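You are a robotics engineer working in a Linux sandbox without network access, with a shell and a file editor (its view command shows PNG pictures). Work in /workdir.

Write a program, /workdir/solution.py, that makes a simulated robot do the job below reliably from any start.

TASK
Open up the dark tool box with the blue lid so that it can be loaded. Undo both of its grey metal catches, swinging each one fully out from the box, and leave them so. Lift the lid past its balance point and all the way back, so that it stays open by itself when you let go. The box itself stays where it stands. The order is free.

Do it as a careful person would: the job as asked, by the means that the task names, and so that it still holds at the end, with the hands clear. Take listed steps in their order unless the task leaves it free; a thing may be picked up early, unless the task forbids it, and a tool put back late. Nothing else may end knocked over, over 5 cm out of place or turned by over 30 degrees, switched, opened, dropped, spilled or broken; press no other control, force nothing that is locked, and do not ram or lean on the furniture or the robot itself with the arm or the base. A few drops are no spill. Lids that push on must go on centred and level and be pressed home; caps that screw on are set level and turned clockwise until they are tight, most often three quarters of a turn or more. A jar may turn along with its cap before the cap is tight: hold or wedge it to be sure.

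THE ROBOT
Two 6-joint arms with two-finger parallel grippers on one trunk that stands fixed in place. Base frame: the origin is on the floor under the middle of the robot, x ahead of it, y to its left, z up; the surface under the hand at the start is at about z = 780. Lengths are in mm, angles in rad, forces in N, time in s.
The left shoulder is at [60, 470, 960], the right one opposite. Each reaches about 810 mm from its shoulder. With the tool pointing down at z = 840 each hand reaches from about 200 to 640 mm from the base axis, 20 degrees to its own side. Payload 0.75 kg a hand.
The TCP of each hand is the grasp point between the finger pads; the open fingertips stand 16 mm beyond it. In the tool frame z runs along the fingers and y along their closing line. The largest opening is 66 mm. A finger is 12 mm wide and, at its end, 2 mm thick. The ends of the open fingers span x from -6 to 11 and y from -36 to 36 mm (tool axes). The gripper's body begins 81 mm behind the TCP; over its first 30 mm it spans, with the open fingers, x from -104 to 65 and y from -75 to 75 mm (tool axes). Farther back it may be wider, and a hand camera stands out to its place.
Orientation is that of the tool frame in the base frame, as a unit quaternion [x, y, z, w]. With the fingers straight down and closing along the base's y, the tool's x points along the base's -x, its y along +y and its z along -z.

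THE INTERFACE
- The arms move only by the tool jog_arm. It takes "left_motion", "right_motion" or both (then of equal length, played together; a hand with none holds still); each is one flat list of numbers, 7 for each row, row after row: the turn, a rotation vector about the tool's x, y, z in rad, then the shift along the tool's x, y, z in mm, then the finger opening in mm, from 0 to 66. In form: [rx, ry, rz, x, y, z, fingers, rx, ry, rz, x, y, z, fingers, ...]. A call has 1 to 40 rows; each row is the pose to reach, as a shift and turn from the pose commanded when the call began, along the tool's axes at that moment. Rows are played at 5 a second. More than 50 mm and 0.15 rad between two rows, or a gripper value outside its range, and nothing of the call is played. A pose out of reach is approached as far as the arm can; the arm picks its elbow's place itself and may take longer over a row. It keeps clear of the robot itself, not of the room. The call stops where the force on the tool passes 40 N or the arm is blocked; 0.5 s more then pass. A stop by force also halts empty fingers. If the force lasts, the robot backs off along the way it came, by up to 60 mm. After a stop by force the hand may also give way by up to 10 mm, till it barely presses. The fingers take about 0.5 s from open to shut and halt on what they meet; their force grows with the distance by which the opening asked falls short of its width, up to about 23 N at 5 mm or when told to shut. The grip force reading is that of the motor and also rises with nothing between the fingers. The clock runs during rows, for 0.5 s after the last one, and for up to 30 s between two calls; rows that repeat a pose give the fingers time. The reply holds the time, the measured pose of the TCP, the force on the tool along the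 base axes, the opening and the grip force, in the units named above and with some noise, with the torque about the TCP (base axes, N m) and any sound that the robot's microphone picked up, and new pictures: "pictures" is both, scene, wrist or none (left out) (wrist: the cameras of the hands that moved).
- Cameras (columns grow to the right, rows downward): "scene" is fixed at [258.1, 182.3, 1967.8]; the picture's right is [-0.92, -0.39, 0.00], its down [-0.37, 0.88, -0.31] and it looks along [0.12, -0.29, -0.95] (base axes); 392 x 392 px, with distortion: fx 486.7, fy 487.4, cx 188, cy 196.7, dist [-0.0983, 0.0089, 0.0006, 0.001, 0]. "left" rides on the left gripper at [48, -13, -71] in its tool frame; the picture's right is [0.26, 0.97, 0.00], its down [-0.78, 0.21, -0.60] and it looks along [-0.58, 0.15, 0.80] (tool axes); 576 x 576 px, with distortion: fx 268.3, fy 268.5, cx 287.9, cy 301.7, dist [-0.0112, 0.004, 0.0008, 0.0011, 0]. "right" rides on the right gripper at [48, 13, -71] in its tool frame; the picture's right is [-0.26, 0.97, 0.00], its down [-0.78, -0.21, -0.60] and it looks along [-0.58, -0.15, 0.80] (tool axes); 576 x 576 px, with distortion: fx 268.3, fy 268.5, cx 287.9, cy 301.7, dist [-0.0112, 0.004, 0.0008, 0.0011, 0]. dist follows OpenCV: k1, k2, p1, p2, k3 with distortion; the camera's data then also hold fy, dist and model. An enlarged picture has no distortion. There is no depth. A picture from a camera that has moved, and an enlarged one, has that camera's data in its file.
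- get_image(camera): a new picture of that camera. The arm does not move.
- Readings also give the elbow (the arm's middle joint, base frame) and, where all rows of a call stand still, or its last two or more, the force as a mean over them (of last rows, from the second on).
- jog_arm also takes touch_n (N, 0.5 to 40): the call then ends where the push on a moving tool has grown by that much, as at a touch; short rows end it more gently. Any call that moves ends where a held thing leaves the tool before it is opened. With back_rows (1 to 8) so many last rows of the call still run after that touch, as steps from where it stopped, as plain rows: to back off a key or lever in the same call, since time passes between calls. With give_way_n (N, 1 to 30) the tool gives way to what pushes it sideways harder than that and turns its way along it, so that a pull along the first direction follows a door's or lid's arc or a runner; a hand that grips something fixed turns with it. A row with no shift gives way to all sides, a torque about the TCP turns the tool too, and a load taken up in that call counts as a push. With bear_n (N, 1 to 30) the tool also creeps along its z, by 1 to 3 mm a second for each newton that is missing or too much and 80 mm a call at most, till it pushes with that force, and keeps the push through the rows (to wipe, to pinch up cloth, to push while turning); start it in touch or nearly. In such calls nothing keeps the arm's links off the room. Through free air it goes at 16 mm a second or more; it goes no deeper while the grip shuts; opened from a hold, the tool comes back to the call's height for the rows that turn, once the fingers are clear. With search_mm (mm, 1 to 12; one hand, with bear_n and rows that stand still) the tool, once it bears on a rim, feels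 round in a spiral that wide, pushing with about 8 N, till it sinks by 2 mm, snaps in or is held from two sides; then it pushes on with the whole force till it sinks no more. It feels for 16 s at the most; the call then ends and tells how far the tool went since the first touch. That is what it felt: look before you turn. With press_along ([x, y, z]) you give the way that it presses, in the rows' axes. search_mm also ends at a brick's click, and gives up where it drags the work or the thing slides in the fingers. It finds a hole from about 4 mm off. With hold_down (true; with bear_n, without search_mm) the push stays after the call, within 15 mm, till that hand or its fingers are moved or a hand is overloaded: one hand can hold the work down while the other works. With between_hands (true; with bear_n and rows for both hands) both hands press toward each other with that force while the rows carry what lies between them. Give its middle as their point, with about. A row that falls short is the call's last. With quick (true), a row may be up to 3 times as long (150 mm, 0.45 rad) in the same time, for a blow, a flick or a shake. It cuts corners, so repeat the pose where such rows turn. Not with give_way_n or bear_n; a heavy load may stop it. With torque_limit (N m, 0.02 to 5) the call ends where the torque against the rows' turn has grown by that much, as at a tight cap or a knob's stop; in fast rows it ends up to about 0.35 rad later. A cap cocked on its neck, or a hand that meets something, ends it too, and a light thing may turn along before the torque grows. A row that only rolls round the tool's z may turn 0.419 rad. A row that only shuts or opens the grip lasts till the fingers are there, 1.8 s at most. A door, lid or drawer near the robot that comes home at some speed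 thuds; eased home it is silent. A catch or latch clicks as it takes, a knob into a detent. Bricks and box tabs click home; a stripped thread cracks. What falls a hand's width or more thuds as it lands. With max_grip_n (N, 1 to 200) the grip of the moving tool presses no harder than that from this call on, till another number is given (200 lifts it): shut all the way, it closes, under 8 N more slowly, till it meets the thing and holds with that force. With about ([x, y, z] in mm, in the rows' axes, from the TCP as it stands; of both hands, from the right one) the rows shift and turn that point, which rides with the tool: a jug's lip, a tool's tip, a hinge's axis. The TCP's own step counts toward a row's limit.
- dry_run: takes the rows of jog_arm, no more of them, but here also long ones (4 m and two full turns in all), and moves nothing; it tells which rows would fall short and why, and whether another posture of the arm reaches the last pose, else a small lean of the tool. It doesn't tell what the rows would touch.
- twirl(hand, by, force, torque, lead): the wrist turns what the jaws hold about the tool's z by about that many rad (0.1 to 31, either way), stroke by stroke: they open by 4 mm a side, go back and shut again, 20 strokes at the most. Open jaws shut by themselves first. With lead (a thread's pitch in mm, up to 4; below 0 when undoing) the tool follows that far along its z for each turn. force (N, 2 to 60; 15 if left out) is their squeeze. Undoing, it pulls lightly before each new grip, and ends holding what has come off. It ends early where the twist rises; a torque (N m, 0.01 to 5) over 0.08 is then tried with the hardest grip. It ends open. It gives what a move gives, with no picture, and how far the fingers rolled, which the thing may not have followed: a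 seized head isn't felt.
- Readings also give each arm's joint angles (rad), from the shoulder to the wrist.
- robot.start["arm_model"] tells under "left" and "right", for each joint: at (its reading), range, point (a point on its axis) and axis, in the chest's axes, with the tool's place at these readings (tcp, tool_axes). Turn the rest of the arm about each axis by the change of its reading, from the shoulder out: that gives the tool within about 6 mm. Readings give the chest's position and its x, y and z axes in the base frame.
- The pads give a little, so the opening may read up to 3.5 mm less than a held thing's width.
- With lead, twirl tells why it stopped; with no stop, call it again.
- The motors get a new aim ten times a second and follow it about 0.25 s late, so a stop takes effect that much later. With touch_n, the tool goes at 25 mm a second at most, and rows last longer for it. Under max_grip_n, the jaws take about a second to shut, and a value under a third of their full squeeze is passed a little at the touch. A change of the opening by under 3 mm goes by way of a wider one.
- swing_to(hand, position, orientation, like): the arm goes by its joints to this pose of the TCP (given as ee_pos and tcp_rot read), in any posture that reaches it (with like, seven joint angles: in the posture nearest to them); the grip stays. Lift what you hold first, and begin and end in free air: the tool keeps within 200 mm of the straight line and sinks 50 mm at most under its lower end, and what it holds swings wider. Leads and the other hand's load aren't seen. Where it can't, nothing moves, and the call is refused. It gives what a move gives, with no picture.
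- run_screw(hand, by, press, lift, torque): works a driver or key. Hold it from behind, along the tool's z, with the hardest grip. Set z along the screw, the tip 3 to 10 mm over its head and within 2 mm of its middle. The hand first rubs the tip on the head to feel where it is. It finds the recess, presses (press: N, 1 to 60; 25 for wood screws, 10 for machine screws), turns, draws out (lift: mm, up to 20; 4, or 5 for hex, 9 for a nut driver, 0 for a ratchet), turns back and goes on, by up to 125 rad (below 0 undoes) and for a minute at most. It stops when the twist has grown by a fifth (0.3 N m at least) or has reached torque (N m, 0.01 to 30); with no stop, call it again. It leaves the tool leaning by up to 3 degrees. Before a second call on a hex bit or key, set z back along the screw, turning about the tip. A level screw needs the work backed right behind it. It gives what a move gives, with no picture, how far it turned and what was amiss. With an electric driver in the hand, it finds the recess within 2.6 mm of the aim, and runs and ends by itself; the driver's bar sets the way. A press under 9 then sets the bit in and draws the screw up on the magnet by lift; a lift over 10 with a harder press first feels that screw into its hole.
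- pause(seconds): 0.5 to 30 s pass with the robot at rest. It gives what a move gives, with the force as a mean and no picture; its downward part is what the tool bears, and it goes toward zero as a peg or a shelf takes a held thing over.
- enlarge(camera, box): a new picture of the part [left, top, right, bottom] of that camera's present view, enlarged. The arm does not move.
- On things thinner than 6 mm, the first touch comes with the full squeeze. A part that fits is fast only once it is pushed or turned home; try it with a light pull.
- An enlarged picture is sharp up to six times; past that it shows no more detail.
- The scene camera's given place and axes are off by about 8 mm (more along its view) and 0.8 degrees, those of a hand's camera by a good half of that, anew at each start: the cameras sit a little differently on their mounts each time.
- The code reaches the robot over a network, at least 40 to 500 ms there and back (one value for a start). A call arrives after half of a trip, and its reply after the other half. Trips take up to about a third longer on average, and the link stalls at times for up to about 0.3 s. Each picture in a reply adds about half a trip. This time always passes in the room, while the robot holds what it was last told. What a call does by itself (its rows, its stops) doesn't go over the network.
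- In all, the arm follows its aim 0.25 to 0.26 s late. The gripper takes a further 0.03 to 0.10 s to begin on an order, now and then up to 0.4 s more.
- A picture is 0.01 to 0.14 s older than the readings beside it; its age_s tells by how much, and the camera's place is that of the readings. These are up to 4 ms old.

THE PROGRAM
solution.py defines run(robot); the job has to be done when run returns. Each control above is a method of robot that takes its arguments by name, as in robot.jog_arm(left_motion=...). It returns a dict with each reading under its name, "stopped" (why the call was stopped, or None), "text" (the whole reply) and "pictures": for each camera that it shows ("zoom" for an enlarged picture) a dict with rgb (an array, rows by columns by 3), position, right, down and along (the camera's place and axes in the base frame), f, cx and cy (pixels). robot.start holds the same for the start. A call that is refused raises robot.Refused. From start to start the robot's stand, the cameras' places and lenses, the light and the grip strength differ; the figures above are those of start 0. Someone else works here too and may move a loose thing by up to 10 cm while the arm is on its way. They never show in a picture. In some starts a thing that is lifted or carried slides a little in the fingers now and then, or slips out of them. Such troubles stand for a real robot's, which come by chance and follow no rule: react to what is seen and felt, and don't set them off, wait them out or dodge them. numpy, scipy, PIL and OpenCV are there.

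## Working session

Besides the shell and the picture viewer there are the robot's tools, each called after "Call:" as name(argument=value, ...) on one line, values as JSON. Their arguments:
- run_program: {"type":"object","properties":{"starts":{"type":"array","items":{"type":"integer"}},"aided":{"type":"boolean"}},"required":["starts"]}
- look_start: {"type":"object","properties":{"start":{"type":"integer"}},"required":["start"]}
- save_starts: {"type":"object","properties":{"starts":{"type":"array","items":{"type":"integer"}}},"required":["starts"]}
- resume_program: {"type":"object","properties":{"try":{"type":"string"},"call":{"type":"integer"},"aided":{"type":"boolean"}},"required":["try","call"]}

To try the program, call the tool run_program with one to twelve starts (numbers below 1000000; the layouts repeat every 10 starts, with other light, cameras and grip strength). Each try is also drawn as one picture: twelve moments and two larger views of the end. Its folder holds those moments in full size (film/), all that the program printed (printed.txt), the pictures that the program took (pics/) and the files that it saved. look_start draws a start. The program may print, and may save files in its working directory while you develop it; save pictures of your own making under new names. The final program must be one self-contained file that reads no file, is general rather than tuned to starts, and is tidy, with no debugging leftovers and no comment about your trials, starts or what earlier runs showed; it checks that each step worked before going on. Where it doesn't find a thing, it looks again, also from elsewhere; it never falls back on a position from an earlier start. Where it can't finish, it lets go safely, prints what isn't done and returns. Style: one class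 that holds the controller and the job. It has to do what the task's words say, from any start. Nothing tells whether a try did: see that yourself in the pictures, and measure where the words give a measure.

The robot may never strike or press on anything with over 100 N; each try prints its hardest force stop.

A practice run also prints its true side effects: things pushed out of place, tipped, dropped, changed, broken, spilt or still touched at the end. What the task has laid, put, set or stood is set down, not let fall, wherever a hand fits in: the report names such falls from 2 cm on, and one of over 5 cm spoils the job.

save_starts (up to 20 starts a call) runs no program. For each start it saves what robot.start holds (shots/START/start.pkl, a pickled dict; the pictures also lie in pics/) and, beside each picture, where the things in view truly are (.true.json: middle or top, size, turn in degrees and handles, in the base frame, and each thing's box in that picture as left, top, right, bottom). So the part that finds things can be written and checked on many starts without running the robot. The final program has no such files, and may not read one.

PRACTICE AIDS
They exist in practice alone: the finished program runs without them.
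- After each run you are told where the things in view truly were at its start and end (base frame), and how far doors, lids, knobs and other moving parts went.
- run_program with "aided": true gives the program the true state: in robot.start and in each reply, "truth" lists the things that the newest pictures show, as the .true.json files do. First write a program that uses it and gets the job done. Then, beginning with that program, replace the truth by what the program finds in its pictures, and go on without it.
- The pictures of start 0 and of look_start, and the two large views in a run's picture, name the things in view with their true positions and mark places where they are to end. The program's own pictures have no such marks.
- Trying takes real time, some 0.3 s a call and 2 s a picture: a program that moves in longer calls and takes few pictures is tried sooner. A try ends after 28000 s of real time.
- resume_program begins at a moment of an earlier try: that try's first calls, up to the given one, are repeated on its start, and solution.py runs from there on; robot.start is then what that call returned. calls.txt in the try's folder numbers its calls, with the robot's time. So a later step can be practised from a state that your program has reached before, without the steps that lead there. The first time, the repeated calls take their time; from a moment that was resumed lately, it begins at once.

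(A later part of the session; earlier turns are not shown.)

Call:
run_program(starts=[100,101,102,103,104,105])

```text
start 100: the program ran to its end; ended at 151 s after 82 calls; force stops 0; side effects: none; picture: runs/017_start100/film.png
truly, at the start (base frame, mm): left tool box catch middle [416.0, 12.0, 901.0], turned to 0.0 degrees (shut 0.0, open 90.0); right tool box catch middle [416.0, -212.0, 901.0], turned to 0.0 degrees (shut 0.0, open 90.0); tool box lid middle [528.0, -100.0, 947.0], turned to -0.0 degrees (shut 0.0, open 105.0); socket switch middle [274.0, 695.0, 834.0], turned to 10.0 degrees (shut -10.0, open 10.0); fine grinding disc middle [498.0, 470.0, 789.0], turned 120.0 degrees; grinder plug middle [275.0, 780.0, 842.0], turned 90.0 degrees; small bolt middle [480.0, 299.0, 784.0], turned 170.0 degrees
truly, at the end (base frame, mm): left tool box catch middle [402.0, 9.0, 879.0], turned to 90.0 degrees (shut 0.0, open 90.0); right tool box catch middle [404.0, -215.0, 879.0], turned to 90.0 degrees (shut 0.0, open 90.0); tool box lid middle [707.0, -100.0, 998.0], turned to 105.0 degrees (shut 0.0, open 105.0); tool box middle [532.0, -101.0, 841.0], turned -89.0 degrees; small bolt middle [480.0, 299.0, 784.0], turned 170.0 degrees; spigot tube middle [540.0, -485.0, 790.0], turned -173.0 degrees; small bolt middle [513.0, 327.0, 784.0], turned 110.0 degrees; tube offcut middle [510.0, -570.0, 792.0], turned 110.0 degrees
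truly, parts that move: left tool box catch turns from 0 (shut) to 90 (open) degrees: 0 at the start, 0 to 90 on the way, 90 at the end; right tool box catch turns from 0 (shut) to 90 (open) degrees: 0 at the start, 0 to 90 on the way, 90 at the end; tool box lid turns from 0 (shut) to 105 (open) degrees: -0 at the start, -0 to 105 on the way, 105 at the end; socket switch turns from -10 (shut) to 10 (open) degrees: 10 at the start, 10 to 10 on the way, 10 at the end; spindle lock button slides from 0 (shut) to 4 (open) mm: -0 at the start, -0 to -0 on the way, -0 at the end
Both catches are out and the lid stands open.

start 101: the program ran to its end; ended at 175 s after 87 calls; force stops 0; side effects: none; picture: runs/017_start101/film.png
truly, at the start (base frame, mm): left tool box catch middle [466.0, 12.0, 901.0], turned to 0.0 degrees (shut 0.0, open 90.0); right tool box catch middle [466.0, -212.0, 901.0], turned to 0.0 degrees (shut 0.0, open 90.0); tool box lid middle [578.0, -100.0, 947.0], turned to -0.0 degrees (shut 0.0, open 105.0); socket switch middle [324.0, 695.0, 834.0], turned to 10.0 degrees (shut -10.0, open 10.0); grinder plug middle [325.0, 780.0, 842.0], turned 90.0 degrees; fine grinding disc middle [548.0, 470.0, 789.0], turned 120.0 degrees
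truly, at the end (base frame, mm): left tool box catch middle [454.0, 9.0, 879.0], turned to 90.0 degrees (shut 0.0, open 90.0); right tool box catch middle [456.0, -215.0, 879.0], turned to 90.0 degrees (shut 0.0, open 90.0); tool box lid middle [759.0, -100.0, 998.0], turned to 105.0 degrees (shut 0.0, open 105.0); tool box middle [584.0, -102.0, 841.0], turned -89.0 degrees; small bolt middle [531.0, 299.0, 784.0], turned 170.0 degrees; spigot tube middle [590.0, -485.0, 790.0], turned -173.0 degrees; small bolt middle [564.0, 327.0, 784.0], turned 110.0 degrees; tube offcut middle [560.0, -570.0, 792.0], turned 110.0 degrees
truly, parts that move: left tool box catch turns from 0 (shut) to 90 (open) degrees: 0 at the start, 0 to 90 on the way, 90 at the end; right tool box catch turns from 0 (shut) to 90 (open) degrees: 0 at the start, 0 to 90 on the way, 90 at the end; tool box lid turns from 0 (shut) to 105 (open) degrees: -0 at the start, -0 to 105 on the way, 105 at the end; socket switch turns from -10 (shut) to 10 (open) degrees: 10 at the start, 10 to 10 on the way, 10 at the end; spindle lock button slides from 0 (shut) to 4 (open) mm: -0 at the start, -0 to -0 on the way, -0 at the end
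Both catches are out and the lid stands open.

start 102: the program ran to its end; ended at 166 s after 82 calls; force stops 0; side effects: none; picture: runs/017_start102/film.png
truly, at the start (base frame, mm): left tool box catch middle [466.0, 62.0, 901.0], turned to 0.0 degrees (shut 0.0, open 90.0); right tool box catch middle [466.0, -162.0, 901.0], turned to 0.0 degrees (shut 0.0, open 90.0); tool box lid middle [578.0, -50.0, 947.0], turned to -0.0 degrees (shut 0.0, open 105.0); socket switch middle [324.0, 745.0, 834.0], turned to 10.0 degrees (shut -10.0, open 10.0); vice jaw middle [248.0, -760.0, 850.0], slid to -0.0 (shut 0.0, open 80.0)
truly, at the end (base frame, mm): left tool box catch middle [452.0, 60.0, 879.0], turned to 90.0 degrees (shut 0.0, open 90.0); right tool box catch middle [452.0, -164.0, 879.0], turned to 90.0 degrees (shut 0.0, open 90.0); tool box lid middle [756.0, -52.0, 998.0], turned to 105.0 degrees (shut 0.0, open 105.0); tool box middle [581.0, -52.0, 841.0], turned -90.0 degrees; small bolt middle [531.0, 349.0, 784.0], turned 170.0 degrees; spigot tube middle [590.0, -435.0, 790.0], turned -173.0 degrees; small bolt middle [564.0, 377.0, 784.0], turned 110.0 degrees; tube offcut middle [560.0, -520.0, 792.0], turned 110.0 degrees
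truly, parts that move: left tool box catch turns from 0 (shut) to 90 (open) degrees: 0 at the start, 0 to 90 on the way, 90 at the end; right tool box catch turns from 0 (shut) to 90 (open) degrees: 0 at the start, 0 to 90 on the way, 90 at the end; tool box lid turns from 0 (shut) to 105 (open) degrees: -0 at the start, -0 to 105 on the way, 105 at the end; socket switch turns from -10 (shut) to 10 (open) degrees: 10 at the start, 10 to 10 on the way, 10 at the end; vice jaw slides from 0 (shut) to 80 (open) mm: -0 at the start, -0 to -0 on the way, -0 at the end; spindle lock button slides from 0 (shut) to 4 (open) mm: -0 at the start, -0 to -0 on the way, -0 at the end
Both catches are out and the lid stands open.

start 103: the program ran to its end; ended at 168 s after 85 calls; force stops 0; side effects: none; picture: runs/017_start103/film.png
truly, at the start (base frame, mm): left tool box catch middle [416.0, 12.0, 901.0], turned to 0.0 degrees (shut 0.0, open 90.0); right tool box catch middle [416.0, -212.0, 901.0], turned to 0.0 degrees (shut 0.0, open 90.0); tool box lid middle [528.0, -100.0, 947.0], turned to -0.0 degrees (shut 0.0, open 105.0); socket switch middle [274.0, 695.0, 834.0], turned to 10.0 degrees (shut -10.0, open 10.0); fine grinding disc middle [498.0, 470.0, 789.0], turned 120.0 degrees; grinder plug middle [275.0, 780.0, 842.0], turned 90.0 degrees; small bolt middle [481.0, 299.0, 784.0], turned 170.0 degrees
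truly, at the end (base frame, mm): left tool box catch middle [401.0, 9.0, 879.0], turned to 90.0 degrees (shut 0.0, open 90.0); right tool box catch middle [402.0, -215.0, 879.0], turned to 90.0 degrees (shut 0.0, open 90.0); tool box lid middle [705.0, -101.0, 998.0], turned to 105.0 degrees (shut 0.0, open 105.0); tool box middle [531.0, -102.0, 841.0], turned -90.0 degrees; small bolt middle [481.0, 299.0, 784.0], turned 170.0 degrees; spigot tube middle [540.0, -485.0, 790.0], turned -173.0 degrees; small bolt middle [514.0, 327.0, 784.0], turned 110.0 degrees; tube offcut middle [510.0, -570.0, 792.0], turned 110.0 degrees
truly, parts that move: left tool box catch turns from 0 (shut) to 90 (open) degrees: 0 at the start, 0 to 90 on the way, 90 at the end; right tool box catch turns from 0 (shut) to 90 (open) degrees: 0 at the start, 0 to 90 on the way, 90 at the end; tool box lid turns from 0 (shut) to 105 (open) degrees: -0 at the start, -0 to 105 on the way, 105 at the end; socket switch turns from -10 (shut) to 10 (open) degrees: 10 at the start, 10 to 10 on the way, 10 at the end; spindle lock button slides from 0 (shut) to 4 (open) mm: -0 at the start, -0 to -0 on the way, -0 at the end
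Both catches are out and the lid stands open.

start 104: the program ran to its end; ended at 160 s after 81 calls; force stops 0; side effects: none; picture: runs/017_start104/film.png
truly, at the start (base frame, mm): left tool box catch middle [466.0, 12.0, 901.0], turned to 0.0 degrees (shut 0.0, open 90.0); right tool box catch middle [466.0, -212.0, 901.0], turned to 0.0 degrees (shut 0.0, open 90.0); tool box lid middle [578.0, -100.0, 947.0], turned to -0.0 degrees (shut 0.0, open 105.0); socket switch middle [324.0, 695.0, 834.0], turned to 10.0 degrees (shut -10.0, open 10.0); grinder plug middle [325.0, 780.0, 842.0], turned 90.0 degrees; fine grinding disc middle [548.0, 470.0, 789.0], turned 120.0 degrees
truly, at the end (base frame, mm): left tool box catch middle [451.0, 13.0, 879.0], turned to 90.0 degrees (shut 0.0, open 90.0); right tool box catch middle [452.0, -211.0, 879.0], turned to 90.0 degrees (shut 0.0, open 90.0); tool box lid middle [755.0, -98.0, 998.0], turned to 105.0 degrees (shut 0.0, open 105.0); tool box middle [581.0, -98.0, 841.0], turned -90.0 degrees; small bolt middle [531.0, 299.0, 784.0], turned 170.0 degrees; spigot tube middle [590.0, -485.0, 790.0], turned -173.0 degrees; small bolt middle [564.0, 327.0, 784.0], turned 110.0 degrees; tube offcut middle [560.0, -570.0, 792.0], turned 110.0 degrees
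truly, parts that move: left tool box catch turns from 0 (shut) to 90 (open) degrees: 0 at the start, 0 to 90 on the way, 90 at the end; right tool box catch turns from 0 (shut) to 90 (open) degrees: 0 at the start, 0 to 90 on the way, 90 at the end; tool box lid turns from 0 (shut) to 105 (open) degrees: -0 at the start, -0 to 105 on the way, 105 at the end; socket switch turns from -10 (shut) to 10 (open) degrees: 10 at the start, 10 to 10 on the way, 10 at the end; spindle lock button slides from 0 (shut) to 4 (open) mm: -0 at the start, -0 to -0 on the way, -0 at the end
Both catches are out and the lid stands open.

start 105: the program ran to its end; ended at 148 s after 82 calls; force stops 0; side effects: none; picture: runs/017_start105/film.png
truly, at the start (base frame, mm): left tool box catch middle [466.0, 62.0, 901.0], turned to 0.0 degrees (shut 0.0, open 90.0); right tool box catch middle [466.0, -162.0, 901.0], turned to 0.0 degrees (shut 0.0, open 90.0); tool box lid middle [578.0, -50.0, 947.0], turned to -0.0 degrees (shut 0.0, open 105.0); socket switch middle [324.0, 745.0, 834.0], turned to 10.0 degrees (shut -10.0, open 10.0); vice jaw middle [248.0, -760.0, 850.0], slid to -0.0 (shut 0.0, open 80.0); fine grinding disc middle [548.0, 520.0, 789.0], turned 120.0 degrees
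truly, at the end (base frame, mm): left tool box catch middle [451.0, 57.0, 879.0], turned to 90.0 degrees (shut 0.0, open 90.0); right tool box catch middle [454.0, -167.0, 879.0], turned to 90.0 degrees (shut 0.0, open 90.0); tool box lid middle [756.0, -51.0, 998.0], turned to 105.0 degrees (shut 0.0, open 105.0); tool box middle [582.0, -53.0, 841.0], turned -89.0 degrees; small bolt middle [531.0, 349.0, 784.0], turned 170.0 degrees; spigot tube middle [590.0, -435.0, 790.0], turned -173.0 degrees; small bolt middle [564.0, 377.0, 784.0], turned 110.0 degrees; tube offcut middle [560.0, -520.0, 792.0], turned 110.0 degrees
truly, parts that move: left tool box catch turns from 0 (shut) to 90 (open) degrees: 0 at the start, 0 to 90 on the way, 90 at the end; right tool box catch turns from 0 (shut) to 90 (open) degrees: 0 at the start, 0 to 90 on the way, 90 at the end; tool box lid turns from 0 (shut) to 105 (open) degrees: -0 at the start, -0 to 105 on the way, 105 at the end; socket switch turns from -10 (shut) to 10 (open) degrees: 10 at the start, 10 to 10 on the way, 10 at the end; vice jaw slides from 0 (shut) to 80 (open) mm: -0 at the start, -0 to -0 on the way, -0 at the end; spindle lock button slides from 0 (shut) to 4 (open) mm: -0 at the start, -0 to -0 on the way, -0 at the end
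Both catches are out and the lid stands open.
```

View /workdir/runs/017_start101/film.png

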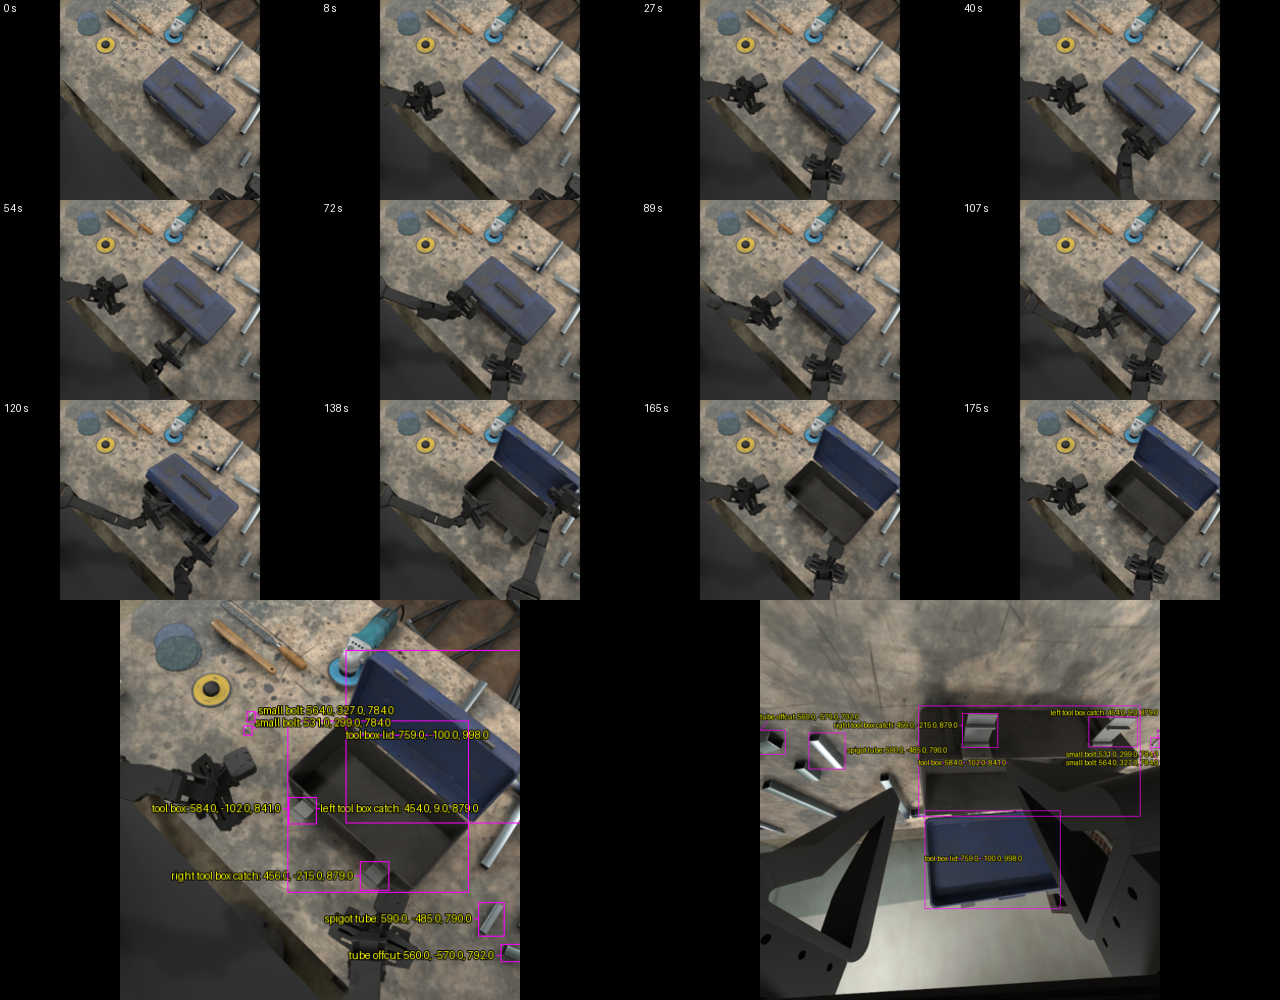

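```bash
cd /workdir/runs && head -c 1500 017_start101/calls.txt; echo; grep -il "thud\|click" 017_*/calls.txt; wc -l 017_*/calls.txt
```

```text
1 0.9 s swing_to
2 1.9 s swing_to
3 2.2 s get_image
4 7.9 s jog_arm
5 8.3 s get_image
6 11.0 s jog_arm
7 11.3 s get_image
8 14.0 s jog_arm
9 14.2 s get_image
10 17.2 s jog_arm
11 17.5 s get_image
12 20.8 s jog_arm
13 23.8 s jog_arm
14 24.1 s get_image
15 26.5 s jog_arm
16 26.8 s get_image
17 30.8 s jog_arm
18 31.0 s get_image
19 35.0 s jog_arm
20 36.8 s jog_arm
21 37.1 s get_image
22 38.4 s get_image
23 40.4 s jog_arm
24 40.7 s get_image
25 43.2 s jog_arm
26 46.4 s jog_arm
27 54.2 s jog_arm
28 56.2 s jog_arm
29 57.6 s jog_arm
30 61.2 s jog_arm
31 61.5 s get_image
32 62.5 s get_image
33 64.5 s jog_arm
34 66.3 s jog_arm
35 66.6 s get_image
36 67.7 s get_image
37 69.7 s jog_arm
38 69.9 s get_image
39 72.2 s jog_arm
40 75.4 s jog_arm
41 83.3 s jog_arm
42 84.8 s jog_arm
43 86.2 s jog_arm
44 88.9 s jog_arm
45 89.2 s get_image
46 90.1 s get_image
47 92.2 s jog_arm
48 94.6 s jog_arm
49 94.9 s get_image
50 101.0 s jog_arm
51 103.6 s jog_arm
52 104.8 s jog_arm
53 106.0 s jog_arm
54 107.2 s jog_arm
55 109.0 s jog_arm
56 112.6 s jog_arm
57 112.9 s get_image
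58 117.4 s jog_arm
59 117.7 s get_image
60 120.3 s jog_arm
61 120.6 s get_image
62 126.1 s jog_arm
63 130.1 s jog_arm
64 136.1 s jog_arm
65 137.7 s jog_arm
66 139.3 s jog_arm
67 141.1 s jog_arm
68 143.9 s jog_arm
69 145.6 s jog_arm
70 147.1 s jog_arm
71 151.5 s jog_arm
72 155.6 s jog_arm
73 155.8 s get_image
74 157.3 s jog_arm
75 157.5 s get_image
76 159.5 s jog_arm
77 159.8 s get_image
78 160.8 s get_image
79 165.0 s jog_arm
80 166.8
  82 017_start100/calls.txt
  87 017_start101/calls.txt
  82 017_start102/calls.txt
  85 017_start103/calls.txt
  81 017_start104/calls.txt
  82 017_start105/calls.txt
 499 total
```

Call:
run_program(starts=[106,107,108,109,2310,4521,7732,10943,55554,98765,314156,777777])

```text
start 106: the program ran to its end; ended at 153 s after 83 calls; force stops 0; side effects: none; picture: runs/018_start106/film.png
truly, at the start (base frame, mm): left tool box catch middle [416.0, 12.0, 901.0], turned to 0.0 degrees (shut 0.0, open 90.0); right tool box catch middle [416.0, -212.0, 901.0], turned to 0.0 degrees (shut 0.0, open 90.0); tool box lid middle [528.0, -100.0, 947.0], turned to -0.0 degrees (shut 0.0, open 105.0); socket switch middle [274.0, 695.0, 834.0], turned to 10.0 degrees (shut -10.0, open 10.0); fine grinding disc middle [498.0, 470.0, 789.0], turned 120.0 degrees; grinder plug middle [275.0, 780.0, 842.0], turned 90.0 degrees; small bolt middle [480.0, 299.0, 784.0], turned 170.0 degrees
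truly, at the end (base frame, mm): left tool box catch middle [401.0, 9.0, 879.0], turned to 90.0 degrees (shut 0.0, open 90.0); right tool box catch middle [403.0, -215.0, 879.0], turned to 90.0 degrees (shut 0.0, open 90.0); tool box lid middle [706.0, -100.0, 998.0], turned to 105.0 degrees (shut 0.0, open 105.0); tool box middle [532.0, -102.0, 841.0], turned -90.0 degrees; small bolt middle [480.0, 299.0, 784.0], turned 170.0 degrees; spigot tube middle [540.0, -485.0, 790.0], turned -173.0 degrees; small bolt middle [513.0, 327.0, 784.0], turned 110.0 degrees; tube offcut middle [510.0, -570.0, 792.0], turned 110.0 degrees
truly, parts that move: left tool box catch turns from 0 (shut) to 90 (open) degrees: 0 at the start, 0 to 90 on the way, 90 at the end; right tool box catch turns from 0 (shut) to 90 (open) degrees: 0 at the start, 0 to 90 on the way, 90 at the end; tool box lid turns from 0 (shut) to 105 (open) degrees: -0 at the start, -0 to 105 on the way, 105 at the end; socket switch turns from -10 (shut) to 10 (open) degrees: 10 at the start, 10 to 10 on the way, 10 at the end; spindle lock button slides from 0 (shut) to 4 (open) mm: -0 at the start, -0 to -0 on the way, -0 at the end
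Both catches are out and the lid stands open.

start 107: the program ran to its end; ended at 147 s after 80 calls; force stops 0; side effects: none; picture: runs/018_start107/film.png
truly, at the start (base frame, mm): left tool box catch middle [466.0, 12.0, 901.0], turned to 0.0 degrees (shut 0.0, open 90.0); right tool box catch middle [466.0, -212.0, 901.0], turned to 0.0 degrees (shut 0.0, open 90.0); tool box lid middle [578.0, -100.0, 947.0], turned to -0.0 degrees (shut 0.0, open 105.0); socket switch middle [324.0, 695.0, 834.0], turned to 10.0 degrees (shut -10.0, open 10.0); grinder plug middle [325.0, 780.0, 842.0], turned 90.0 degrees; fine grinding disc middle [548.0, 470.0, 789.0], turned 120.0 degrees
truly, at the end (base frame, mm): left tool box catch middle [452.0, 13.0, 879.0], turned to 90.0 degrees (shut 0.0, open 90.0); right tool box catch middle [452.0, -211.0, 879.0], turned to 90.0 degrees (shut 0.0, open 90.0); tool box lid middle [756.0, -98.0, 998.0], turned to 105.0 degrees (shut 0.0, open 105.0); tool box middle [582.0, -99.0, 841.0], turned -90.0 degrees; small bolt middle [531.0, 299.0, 784.0], turned 170.0 degrees; spigot tube middle [590.0, -485.0, 790.0], turned -173.0 degrees; small bolt middle [564.0, 327.0, 784.0], turned 110.0 degrees; tube offcut middle [560.0, -570.0, 792.0], turned 110.0 degrees
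truly, parts that move: left tool box catch turns from 0 (shut) to 90 (open) degrees: 0 at the start, 0 to 90 on the way, 90 at the end; right tool box catch turns from 0 (shut) to 90 (open) degrees: 0 at the start, 0 to 90 on the way, 90 at the end; tool box lid turns from 0 (shut) to 105 (open) degrees: -0 at the start, -0 to 105 on the way, 105 at the end; socket switch turns from -10 (shut) to 10 (open) degrees: 10 at the start, 10 to 10 on the way, 10 at the end; spindle lock button slides from 0 (shut) to 4 (open) mm: -0 at the start, -0 to -0 on the way, -0 at the end
Both catches are out and the lid stands open.

start 108: the program ran to its end; ended at 149 s after 84 calls; force stops 0; side effects: none; picture: runs/018_start108/film.png
truly, at the start (base frame, mm): left tool box catch middle [466.0, 62.0, 901.0], turned to 0.0 degrees (shut 0.0, open 90.0); right tool box catch middle [466.0, -162.0, 901.0], turned to 0.0 degrees (shut 0.0, open 90.0); tool box lid middle [578.0, -50.0, 947.0], turned to -0.0 degrees (shut 0.0, open 105.0); socket switch middle [324.0, 745.0, 834.0], turned to 10.0 degrees (shut -10.0, open 10.0); vice jaw middle [248.0, -760.0, 850.0], slid to -0.0 (shut 0.0, open 80.0)
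truly, at the end (base frame, mm): left tool box catch middle [454.0, 63.0, 879.0], turned to 90.0 degrees (shut 0.0, open 90.0); right tool box catch middle [454.0, -161.0, 879.0], turned to 90.0 degrees (shut 0.0, open 90.0); tool box lid middle [758.0, -50.0, 998.0], turned to 105.0 degrees (shut 0.0, open 105.0); tool box middle [584.0, -50.0, 841.0], turned -90.0 degrees; small bolt middle [531.0, 349.0, 784.0], turned 170.0 degrees; spigot tube middle [590.0, -435.0, 790.0], turned -173.0 degrees; small bolt middle [564.0, 377.0, 784.0], turned 110.0 degrees; tube offcut middle [560.0, -520.0, 792.0], turned 110.0 degrees
truly, parts that move: left tool box catch turns from 0 (shut) to 90 (open) degrees: 0 at the start, 0 to 90 on the way, 90 at the end; right tool box catch turns from 0 (shut) to 90 (open) degrees: 0 at the start, 0 to 90 on the way, 90 at the end; tool box lid turns from 0 (shut) to 105 (open) degrees: -0 at the start, -0 to 105 on the way, 105 at the end; socket switch turns from -10 (shut) to 10 (open) degrees: 10 at the start, 10 to 10 on the way, 10 at the end; vice jaw slides from 0 (shut) to 80 (open) mm: -0 at the start, -0 to -0 on the way, -0 at the end; spindle lock button slides from 0 (shut) to 4 (open) mm: -0 at the start, -0 to -0 on the way, -0 at the end
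Both catches are out and the lid stands open.

start 109: the program ran to its end; ended at 153 s after 82 calls; force stops 0; side effects: none; picture: runs/018_start109/film.png
truly, at the start (base frame, mm): left tool box catch middle [466.0, 12.0, 901.0], turned to 0.0 degrees (shut 0.0, open 90.0); right tool box catch middle [466.0, -212.0, 901.0], turned to 0.0 degrees (shut 0.0, open 90.0); tool box lid middle [578.0, -100.0, 947.0], turned to -0.0 degrees (shut 0.0, open 105.0); socket switch middle [324.0, 695.0, 834.0], turned to 10.0 degrees (shut -10.0, open 10.0); grinder plug middle [325.0, 780.0, 842.0], turned 90.0 degrees; fine grinding disc middle [548.0, 470.0, 789.0], turned 120.0 degrees
truly, at the end (base frame, mm): left tool box catch middle [452.0, 9.0, 879.0], turned to 90.0 degrees (shut 0.0, open 90.0); right tool box catch middle [452.0, -215.0, 879.0], turned to 90.0 degrees (shut 0.0, open 90.0); tool box lid middle [756.0, -103.0, 998.0], turned to 105.0 degrees (shut 0.0, open 105.0); tool box middle [582.0, -103.0, 841.0], turned -90.0 degrees; small bolt middle [531.0, 299.0, 784.0], turned 170.0 degrees; spigot tube middle [590.0, -485.0, 790.0], turned -173.0 degrees; small bolt middle [564.0, 327.0, 784.0], turned 110.0 degrees; tube offcut middle [560.0, -570.0, 792.0], turned 110.0 degrees
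truly, parts that move: left tool box catch turns from 0 (shut) to 90 (open) degrees: 0 at the start, 0 to 90 on the way, 90 at the end; right tool box catch turns from 0 (shut) to 90 (open) degrees: 0 at the start, 0 to 90 on the way, 90 at the end; tool box lid turns from 0 (shut) to 105 (open) degrees: -0 at the start, -0 to 105 on the way, 105 at the end; socket switch turns from -10 (shut) to 10 (open) degrees: 10 at the start, 10 to 10 on the way, 10 at the end; spindle lock button slides from 0 (shut) to 4 (open) mm: -0 at the start, -0 to -0 on the way, -0 at the end
Both catches are out and the lid stands open.

start 2310: the program ran to its end; ended at 188 s after 83 calls; force stops 0; side effects: none; picture: runs/018_start2310/film.png
truly, at the start (base frame, mm): left tool box catch middle [416.0, 12.0, 901.0], turned to 0.0 degrees (shut 0.0, open 90.0); right tool box catch middle [416.0, -212.0, 901.0], turned to 0.0 degrees (shut 0.0, open 90.0); tool box lid middle [528.0, -100.0, 947.0], turned to -0.0 degrees (shut 0.0, open 105.0); socket switch middle [274.0, 695.0, 834.0], turned to 10.0 degrees (shut -10.0, open 10.0); fine grinding disc middle [498.0, 470.0, 789.0], turned 120.0 degrees; grinder plug middle [275.0, 780.0, 842.0], turned 90.0 degrees
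truly, at the end (base frame, mm): left tool box catch middle [400.0, 12.0, 879.0], turned to 90.0 degrees (shut 0.0, open 90.0); right tool box catch middle [401.0, -212.0, 879.0], turned to 90.0 degrees (shut 0.0, open 90.0); tool box lid middle [704.0, -98.0, 998.0], turned to 105.0 degrees (shut 0.0, open 105.0); tool box middle [530.0, -99.0, 841.0], turned -90.0 degrees; small bolt middle [480.0, 299.0, 784.0], turned 170.0 degrees; spigot tube middle [540.0, -485.0, 790.0], turned -173.0 degrees; small bolt middle [513.0, 327.0, 784.0], turned 110.0 degrees; tube offcut middle [510.0, -570.0, 792.0], turned 110.0 degrees
truly, parts that move: left tool box catch turns from 0 (shut) to 90 (open) degrees: 0 at the start, 0 to 90 on the way, 90 at the end; right tool box catch turns from 0 (shut) to 90 (open) degrees: 0 at the start, 0 to 90 on the way, 90 at the end; tool box lid turns from 0 (shut) to 105 (open) degrees: -0 at the start, -0 to 105 on the way, 105 at the end; socket switch turns from -10 (shut) to 10 (open) degrees: 10 at the start, 10 to 10 on the way, 10 at the end; spindle lock button slides from 0 (shut) to 4 (open) mm: -0 at the start, -0 to -0 on the way, -0 at the end
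Both catches are out and the lid stands open.

start 4521: the program ran to its end; ended at 155 s after 82 calls; force stops 0; side effects: none; picture: runs/018_start4521/film.png
truly, at the start (base frame, mm): left tool box catch middle [466.0, 12.0, 901.0], turned to 0.0 degrees (shut 0.0, open 90.0); right tool box catch middle [466.0, -212.0, 901.0], turned to 0.0 degrees (shut 0.0, open 90.0); tool box lid middle [578.0, -100.0, 947.0], turned to -0.0 degrees (shut 0.0, open 105.0); socket switch middle [324.0, 695.0, 834.0], turned to 10.0 degrees (shut -10.0, open 10.0); grinder plug middle [325.0, 780.0, 842.0], turned 90.0 degrees; fine grinding disc middle [548.0, 470.0, 789.0], turned 120.0 degrees
truly, at the end (base frame, mm): left tool box catch middle [450.0, 9.0, 879.0], turned to 90.0 degrees (shut 0.0, open 90.0); right tool box catch middle [452.0, -215.0, 879.0], turned to 90.0 degrees (shut 0.0, open 90.0); tool box lid middle [755.0, -101.0, 998.0], turned to 105.0 degrees (shut 0.0, open 105.0); tool box middle [581.0, -102.0, 841.0], turned -90.0 degrees; small bolt middle [531.0, 299.0, 784.0], turned 170.0 degrees; spigot tube middle [590.0, -485.0, 790.0], turned -173.0 degrees; small bolt middle [564.0, 327.0, 784.0], turned 110.0 degrees; tube offcut middle [560.0, -570.0, 792.0], turned 110.0 degrees
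truly, parts that move: left tool box catch turns from 0 (shut) to 90 (open) degrees: 0 at the start, 0 to 90 on the way, 90 at the end; right tool box catch turns from 0 (shut) to 90 (open) degrees: 0 at the start, 0 to 90 on the way, 90 at the end; tool box lid turns from 0 (shut) to 105 (open) degrees: -0 at the start, -0 to 105 on the way, 105 at the end; socket switch turns from -10 (shut) to 10 (open) degrees: 10 at the start, 10 to 10 on the way, 10 at the end; spindle lock button slides from 0 (shut) to 4 (open) mm: -0 at the start, -0 to -0 on the way, -0 at the end
Both catches are out and the lid stands open.

start 7732: the program ran to its end; ended at 170 s after 80 calls; force stops 0; side effects: none; picture: runs/018_start7732/film.png
truly, at the start (base frame, mm): left tool box catch middle [466.0, 62.0, 901.0], turned to 0.0 degrees (shut 0.0, open 90.0); right tool box catch middle [466.0, -162.0, 901.0], turned to 0.0 degrees (shut 0.0, open 90.0); tool box lid middle [578.0, -50.0, 947.0], turned to -0.0 degrees (shut 0.0, open 105.0); socket switch middle [324.0, 745.0, 834.0], turned to 10.0 degrees (shut -10.0, open 10.0); vice jaw middle [248.0, -760.0, 850.0], slid to -0.0 (shut 0.0, open 80.0)
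truly, at the end (base frame, mm): left tool box catch middle [453.0, 55.0, 879.0], turned to 90.0 degrees (shut 0.0, open 90.0); right tool box catch middle [456.0, -169.0, 879.0], turned to 90.0 degrees (shut 0.0, open 90.0); tool box lid middle [759.0, -52.0, 998.0], turned to 105.0 degrees (shut 0.0, open 105.0); tool box middle [584.0, -55.0, 841.0], turned -89.0 degrees; small bolt middle [531.0, 349.0, 784.0], turned 170.0 degrees; spigot tube middle [590.0, -435.0, 790.0], turned -173.0 degrees; small bolt middle [564.0, 377.0, 784.0], turned 110.0 degrees; tube offcut middle [560.0, -520.0, 792.0], turned 110.0 degrees
truly, parts that move: left tool box catch turns from 0 (shut) to 90 (open) degrees: 0 at the start, 0 to 90 on the way, 90 at the end; right tool box catch turns from 0 (shut) to 90 (open) degrees: 0 at the start, 0 to 90 on the way, 90 at the end; tool box lid turns from 0 (shut) to 105 (open) degrees: -0 at the start, -0 to 105 on the way, 105 at the end; socket switch turns from -10 (shut) to 10 (open) degrees: 10 at the start, 10 to 10 on the way, 10 at the end; vice jaw slides from 0 (shut) to 80 (open) mm: -0 at the start, -0 to -0 on the way, -0 at the end; spindle lock button slides from 0 (shut) to 4 (open) mm: -0 at the start, -0 to -0 on the way, -0 at the end
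Both catches are out and the lid stands open.

start 10943: the program ran to its end; ended at 166 s after 88 calls; force stops 0; side effects: none; picture: runs/018_start10943/film.png
truly, at the start (base frame, mm): left tool box catch middle [416.0, 12.0, 901.0], turned to 0.0 degrees (shut 0.0, open 90.0); right tool box catch middle [416.0, -212.0, 901.0], turned to 0.0 degrees (shut 0.0, open 90.0); tool box lid middle [528.0, -100.0, 947.0], turned to -0.0 degrees (shut 0.0, open 105.0); socket switch middle [274.0, 695.0, 834.0], turned to 10.0 degrees (shut -10.0, open 10.0); fine grinding disc middle [498.0, 470.0, 789.0], turned 120.0 degrees; grinder plug middle [275.0, 780.0, 842.0], turned 90.0 degrees; small bolt middle [480.0, 299.0, 784.0], turned 170.0 degrees
truly, at the end (base frame, mm): left tool box catch middle [402.0, 8.0, 879.0], turned to 90.0 degrees (shut 0.0, open 90.0); right tool box catch middle [403.0, -216.0, 879.0], turned to 90.0 degrees (shut 0.0, open 90.0); tool box lid middle [707.0, -101.0, 998.0], turned to 105.0 degrees (shut 0.0, open 105.0); tool box middle [532.0, -103.0, 841.0], turned -90.0 degrees; small bolt middle [480.0, 299.0, 784.0], turned 170.0 degrees; spigot tube middle [540.0, -485.0, 790.0], turned -173.0 degrees; small bolt middle [513.0, 327.0, 784.0], turned 110.0 degrees; tube offcut middle [510.0, -570.0, 792.0], turned 110.0 degrees
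truly, parts that move: left tool box catch turns from 0 (shut) to 90 (open) degrees: 0 at the start, 0 to 90 on the way, 90 at the end; right tool box catch turns from 0 (shut) to 90 (open) degrees: 0 at the start, 0 to 90 on the way, 90 at the end; tool box lid turns from 0 (shut) to 105 (open) degrees: -0 at the start, -0 to 105 on the way, 105 at the end; socket switch turns from -10 (shut) to 10 (open) degrees: 10 at the start, 10 to 10 on the way, 10 at the end; spindle lock button slides from 0 (shut) to 4 (open) mm: -0 at the start, -0 to -0 on the way, -0 at the end
Both catches are out and the lid stands open.

start 55554: the program ran to its end; ended at 146 s after 80 calls; force stops 0; side effects: none; picture: runs/018_start55554/film.png
truly, at the start (base frame, mm): left tool box catch middle [466.0, 12.0, 901.0], turned to 0.0 degrees (shut 0.0, open 90.0); right tool box catch middle [466.0, -212.0, 901.0], turned to 0.0 degrees (shut 0.0, open 90.0); tool box lid middle [578.0, -100.0, 947.0], turned to -0.0 degrees (shut 0.0, open 105.0); socket switch middle [324.0, 695.0, 834.0], turned to 10.0 degrees (shut -10.0, open 10.0); grinder plug middle [325.0, 780.0, 842.0], turned 90.0 degrees; fine grinding disc middle [548.0, 470.0, 789.0], turned 120.0 degrees
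truly, at the end (base frame, mm): left tool box catch middle [451.0, 11.0, 879.0], turned to 90.0 degrees (shut 0.0, open 90.0); right tool box catch middle [451.0, -213.0, 879.0], turned to 90.0 degrees (shut 0.0, open 90.0); tool box lid middle [755.0, -101.0, 998.0], turned to 105.0 degrees (shut 0.0, open 105.0); tool box middle [581.0, -101.0, 841.0], turned -90.0 degrees; small bolt middle [531.0, 299.0, 784.0], turned 170.0 degrees; spigot tube middle [590.0, -485.0, 790.0], turned -173.0 degrees; small bolt middle [564.0, 327.0, 784.0], turned 110.0 degrees; tube offcut middle [560.0, -570.0, 792.0], turned 110.0 degrees
truly, parts that move: left tool box catch turns from 0 (shut) to 90 (open) degrees: 0 at the start, 0 to 90 on the way, 90 at the end; right tool box catch turns from 0 (shut) to 90 (open) degrees: 0 at the start, 0 to 90 on the way, 90 at the end; tool box lid turns from 0 (shut) to 105 (open) degrees: -0 at the start, -0 to 105 on the way, 105 at the end; socket switch turns from -10 (shut) to 10 (open) degrees: 10 at the start, 10 to 10 on the way, 10 at the end; spindle lock button slides from 0 (shut) to 4 (open) mm: -0 at the start, -0 to -0 on the way, -0 at the end
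Both catches are out and the lid stands open.

start 98765: the program ran to its end; ended at 159 s after 82 calls; force stops 0; side effects: none; picture: runs/018_start98765/film.png
truly, at the start (base frame, mm): left tool box catch middle [466.0, 62.0, 901.0], turned to 0.0 degrees (shut 0.0, open 90.0); right tool box catch middle [466.0, -162.0, 901.0], turned to 0.0 degrees (shut 0.0, open 90.0); tool box lid middle [578.0, -50.0, 947.0], turned to -0.0 degrees (shut 0.0, open 105.0); socket switch middle [324.0, 745.0, 834.0], turned to 10.0 degrees (shut -10.0, open 10.0); vice jaw middle [248.0, -760.0, 850.0], slid to -0.0 (shut 0.0, open 80.0); fine grinding disc middle [548.0, 520.0, 789.0], turned 120.0 degrees
truly, at the end (base frame, mm): left tool box catch middle [450.0, 58.0, 879.0], turned to 90.0 degrees (shut 0.0, open 90.0); right tool box catch middle [450.0, -166.0, 879.0], turned to 90.0 degrees (shut 0.0, open 90.0); tool box lid middle [754.0, -55.0, 998.0], turned to 105.0 degrees (shut 0.0, open 105.0); tool box middle [580.0, -54.0, 841.0], turned -90.0 degrees; small bolt middle [531.0, 349.0, 784.0], turned 170.0 degrees; spigot tube middle [590.0, -435.0, 790.0], turned -173.0 degrees; small bolt middle [564.0, 377.0, 784.0], turned 110.0 degrees; tube offcut middle [560.0, -520.0, 792.0], turned 110.0 degrees
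truly, parts that move: left tool box catch turns from 0 (shut) to 90 (open) degrees: 0 at the start, 0 to 90 on the way, 90 at the end; right tool box catch turns from 0 (shut) to 90 (open) degrees: 0 at the start, 0 to 90 on the way, 90 at the end; tool box lid turns from 0 (shut) to 105 (open) degrees: -0 at the start, -0 to 105 on the way, 105 at the end; socket switch turns from -10 (shut) to 10 (open) degrees: 10 at the start, 10 to 10 on the way, 10 at the end; vice jaw slides from 0 (shut) to 80 (open) mm: -0 at the start, -0 to -0 on the way, -0 at the end; spindle lock button slides from 0 (shut) to 4 (open) mm: -0 at the start, -0 to -0 on the way, -0 at the end
Both catches are out and the lid stands open.

start 314156: the program ran to its end; ended at 165 s after 87 calls; force stops 0; side effects: none; picture: runs/018_start314156/film.png
truly, at the start (base frame, mm): left tool box catch middle [416.0, 12.0, 901.0], turned to 0.0 degrees (shut 0.0, open 90.0); right tool box catch middle [416.0, -212.0, 901.0], turned to 0.0 degrees (shut 0.0, open 90.0); tool box lid middle [528.0, -100.0, 947.0], turned to -0.0 degrees (shut 0.0, open 105.0); socket switch middle [274.0, 695.0, 834.0], turned to 10.0 degrees (shut -10.0, open 10.0); fine grinding disc middle [498.0, 470.0, 789.0], turned 120.0 degrees; grinder plug middle [275.0, 780.0, 842.0], turned 90.0 degrees; small bolt middle [481.0, 299.0, 784.0], turned 170.0 degrees
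truly, at the end (base frame, mm): left tool box catch middle [404.0, 9.0, 879.0], turned to 90.0 degrees (shut 0.0, open 90.0); right tool box catch middle [407.0, -215.0, 879.0], turned to 90.0 degrees (shut 0.0, open 90.0); tool box lid middle [709.0, -98.0, 998.0], turned to 105.0 degrees (shut 0.0, open 105.0); tool box middle [535.0, -101.0, 841.0], turned -89.0 degrees; small bolt middle [481.0, 299.0, 784.0], turned 170.0 degrees; spigot tube middle [540.0, -485.0, 790.0], turned -173.0 degrees; small bolt middle [514.0, 327.0, 784.0], turned 110.0 degrees; tube offcut middle [510.0, -570.0, 792.0], turned 110.0 degrees
truly, parts that move: left tool box catch turns from 0 (shut) to 90 (open) degrees: 0 at the start, 0 to 90 on the way, 90 at the end; right tool box catch turns from 0 (shut) to 90 (open) degrees: 0 at the start, 0 to 90 on the way, 90 at the end; tool box lid turns from 0 (shut) to 105 (open) degrees: -0 at the start, -0 to 105 on the way, 105 at the end; socket switch turns from -10 (shut) to 10 (open) degrees: 10 at the start, 10 to 10 on the way, 10 at the end; spindle lock button slides from 0 (shut) to 4 (open) mm: -0 at the start, -0 to -0 on the way, -0 at the end
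Both catches are out and the lid stands open.

start 777777: the program ran to its end; ended at 165 s after 83 calls; force stops 0; side effects: none; picture: runs/018_start777777/film.png
truly, at the start (base frame, mm): left tool box catch middle [466.0, 12.0, 901.0], turned to 0.0 degrees (shut 0.0, open 90.0); right tool box catch middle [466.0, -212.0, 901.0], turned to 0.0 degrees (shut 0.0, open 90.0); tool box lid middle [578.0, -100.0, 947.0], turned to -0.0 degrees (shut 0.0, open 105.0); socket switch middle [324.0, 695.0, 834.0], turned to 10.0 degrees (shut -10.0, open 10.0); grinder plug middle [325.0, 780.0, 842.0], turned 90.0 degrees; fine grinding disc middle [548.0, 470.0, 789.0], turned 120.0 degrees
truly, at the end (base frame, mm): left tool box catch middle [456.0, 9.0, 879.0], turned to 90.0 degrees (shut 0.0, open 90.0); right tool box catch middle [459.0, -215.0, 879.0], turned to 90.0 degrees (shut 0.0, open 90.0); tool box lid middle [762.0, -99.0, 998.0], turned to 105.0 degrees (shut 0.0, open 105.0); tool box middle [587.0, -102.0, 841.0], turned -89.0 degrees; small bolt middle [531.0, 299.0, 784.0], turned 170.0 degrees; spigot tube middle [590.0, -485.0, 790.0], turned -173.0 degrees; small bolt middle [564.0, 327.0, 784.0], turned 110.0 degrees; tube offcut middle [560.0, -570.0, 792.0], turned 110.0 degrees
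truly, parts that move: left tool box catch turns from 0 (shut) to 90 (open) degrees: 0 at the start, 0 to 90 on the way, 90 at the end; right tool box catch turns from 0 (shut) to 90 (open) degrees: 0 at the start, 0 to 90 on the way, 90 at the end; tool box lid turns from 0 (shut) to 105 (open) degrees: -0 at the start, -0 to 105 on the way, 105 at the end; socket switch turns from -10 (shut) to 10 (open) degrees: 10 at the start, 10 to 10 on the way, 10 at the end; spindle lock button slides from 0 (shut) to 4 (open) mm: -0 at the start, -0 to -0 on the way, -0 at the end
Both catches are out and the lid stands open.
```

```bash
cd /workdir && python3 - <<'E'
import glob, cv2, numpy as np
ims = []
for d in sorted(glob.glob('runs/01[78]_*')):
    im = cv2.resize(cv2.imread(sorted(glob.glob(d + '/film/*.png'))[-1]), (300, 300), interpolation=cv2.INTER_AREA)
    cv2.putText(im, d.split('start')[1], (4, 18), 0, .6, (0, 255, 255), 2); ims.append(im)
cv2.imwrite('ends.png', np.vstack([np.hstack(ims[i:i + 6]) for i in range(0, 18, 6)]))
ends = [(532,-101,530,-100),(584,-102,580,-100),(581,-52,580,-50),(531,-102,530,-100),(581,-98,580,-100),(582,-53,580,-50),(532,-102,530,-100),(582,-99,580,-100),(584,-50,580,-50),(582,-103,580,-100),(530,-99,530,-100),(581,-102,580,-100),(584,-55,580,-50),(532,-103,530,-100),(581,-101,580,-100),(580,-54,580,-50),(535,-101,530,-100),(587,-102,580,-100)]
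print('box shift mm', np.round([np.hypot(a - c, b - d) for a, b, c, d in ends], 1))
E
for d in runs/01[78]_*; do cmp -s $d/solution.py solution.py || echo differs $d; done; cat runs/01[78]_*/printed.txt | sort | uniq -c; grep -n "#" solution.py | cut -c1-150; grep -n "^import\|^from\|^class" solution.py
```

```text
box shift mm [2.2 4.5 2.2 2.2 2.2 3.6 2.8 2.2 4.  3.6 1.  2.2 6.4 3.6 1.4 4.  5.1 7.3]
     18 Both catches are out and the lid stands open.
28:# Kinds of edge, as the weights of blueness and brightness that rise from its inside to its outside.
160:        # One Kalman filter holds the box's x, y, z and yaw and the offsets of each arm's joint readings.
165:        # Angles as last seen; None once a part has been handled and not yet been seen again.
170:    # ------------------------------------------------------------------ the job
254:        self.travel("left", tool((-60, 380, 260), 50, -60))  # Only from the side is every angle plain to see.
355:    # ------------------------------------------------------------------ the arms
363:        limits[4, 0] = 0.2  # The wrist stays bent, clear of its singularity.
487:    # ------------------------------------------------------------------ finding the box
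552:    # ------------------------------------------------------------------ the hands' cameras
621:            # The outline of the line from a to b, drawn out by the depth along x and rounded by the radius.
738:            # The contrast has to last well beyond the edge, which the rib across the plate does not.
9:from types import SimpleNamespace
11:import cv2
12:import numpy as np
13:from scipy.spatial.transform import Rotation
32:class Unfinished(Exception):
155:class ToolBoxOpener:
```

View /workdir/ends.png

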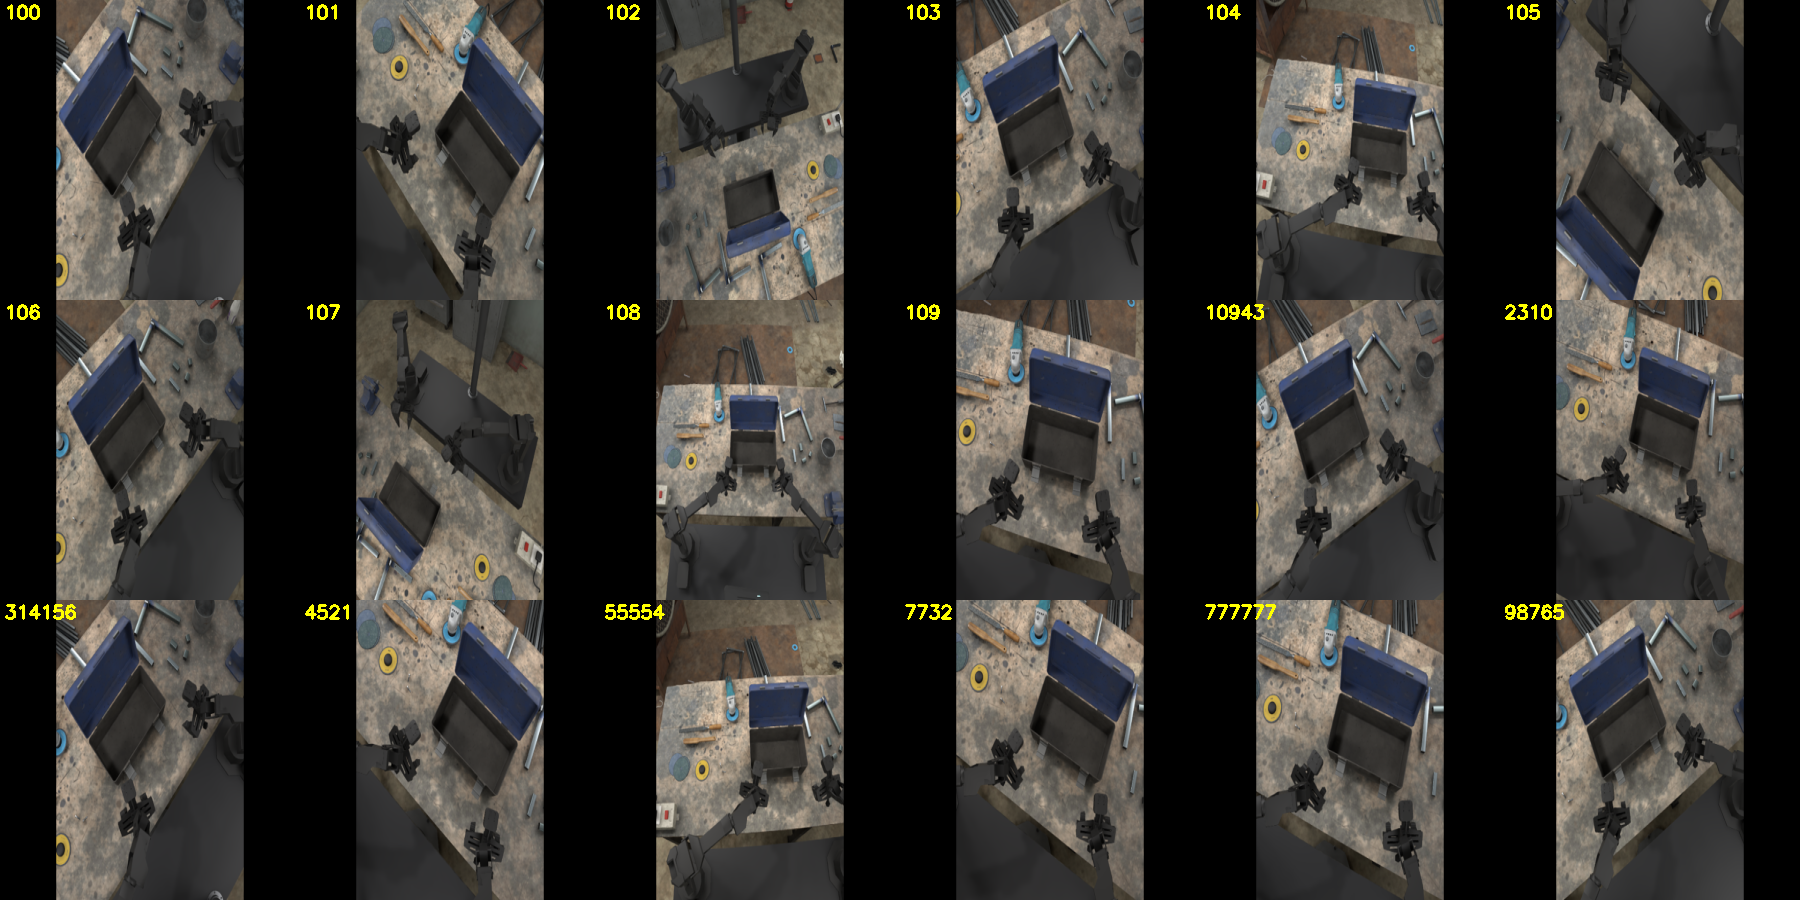

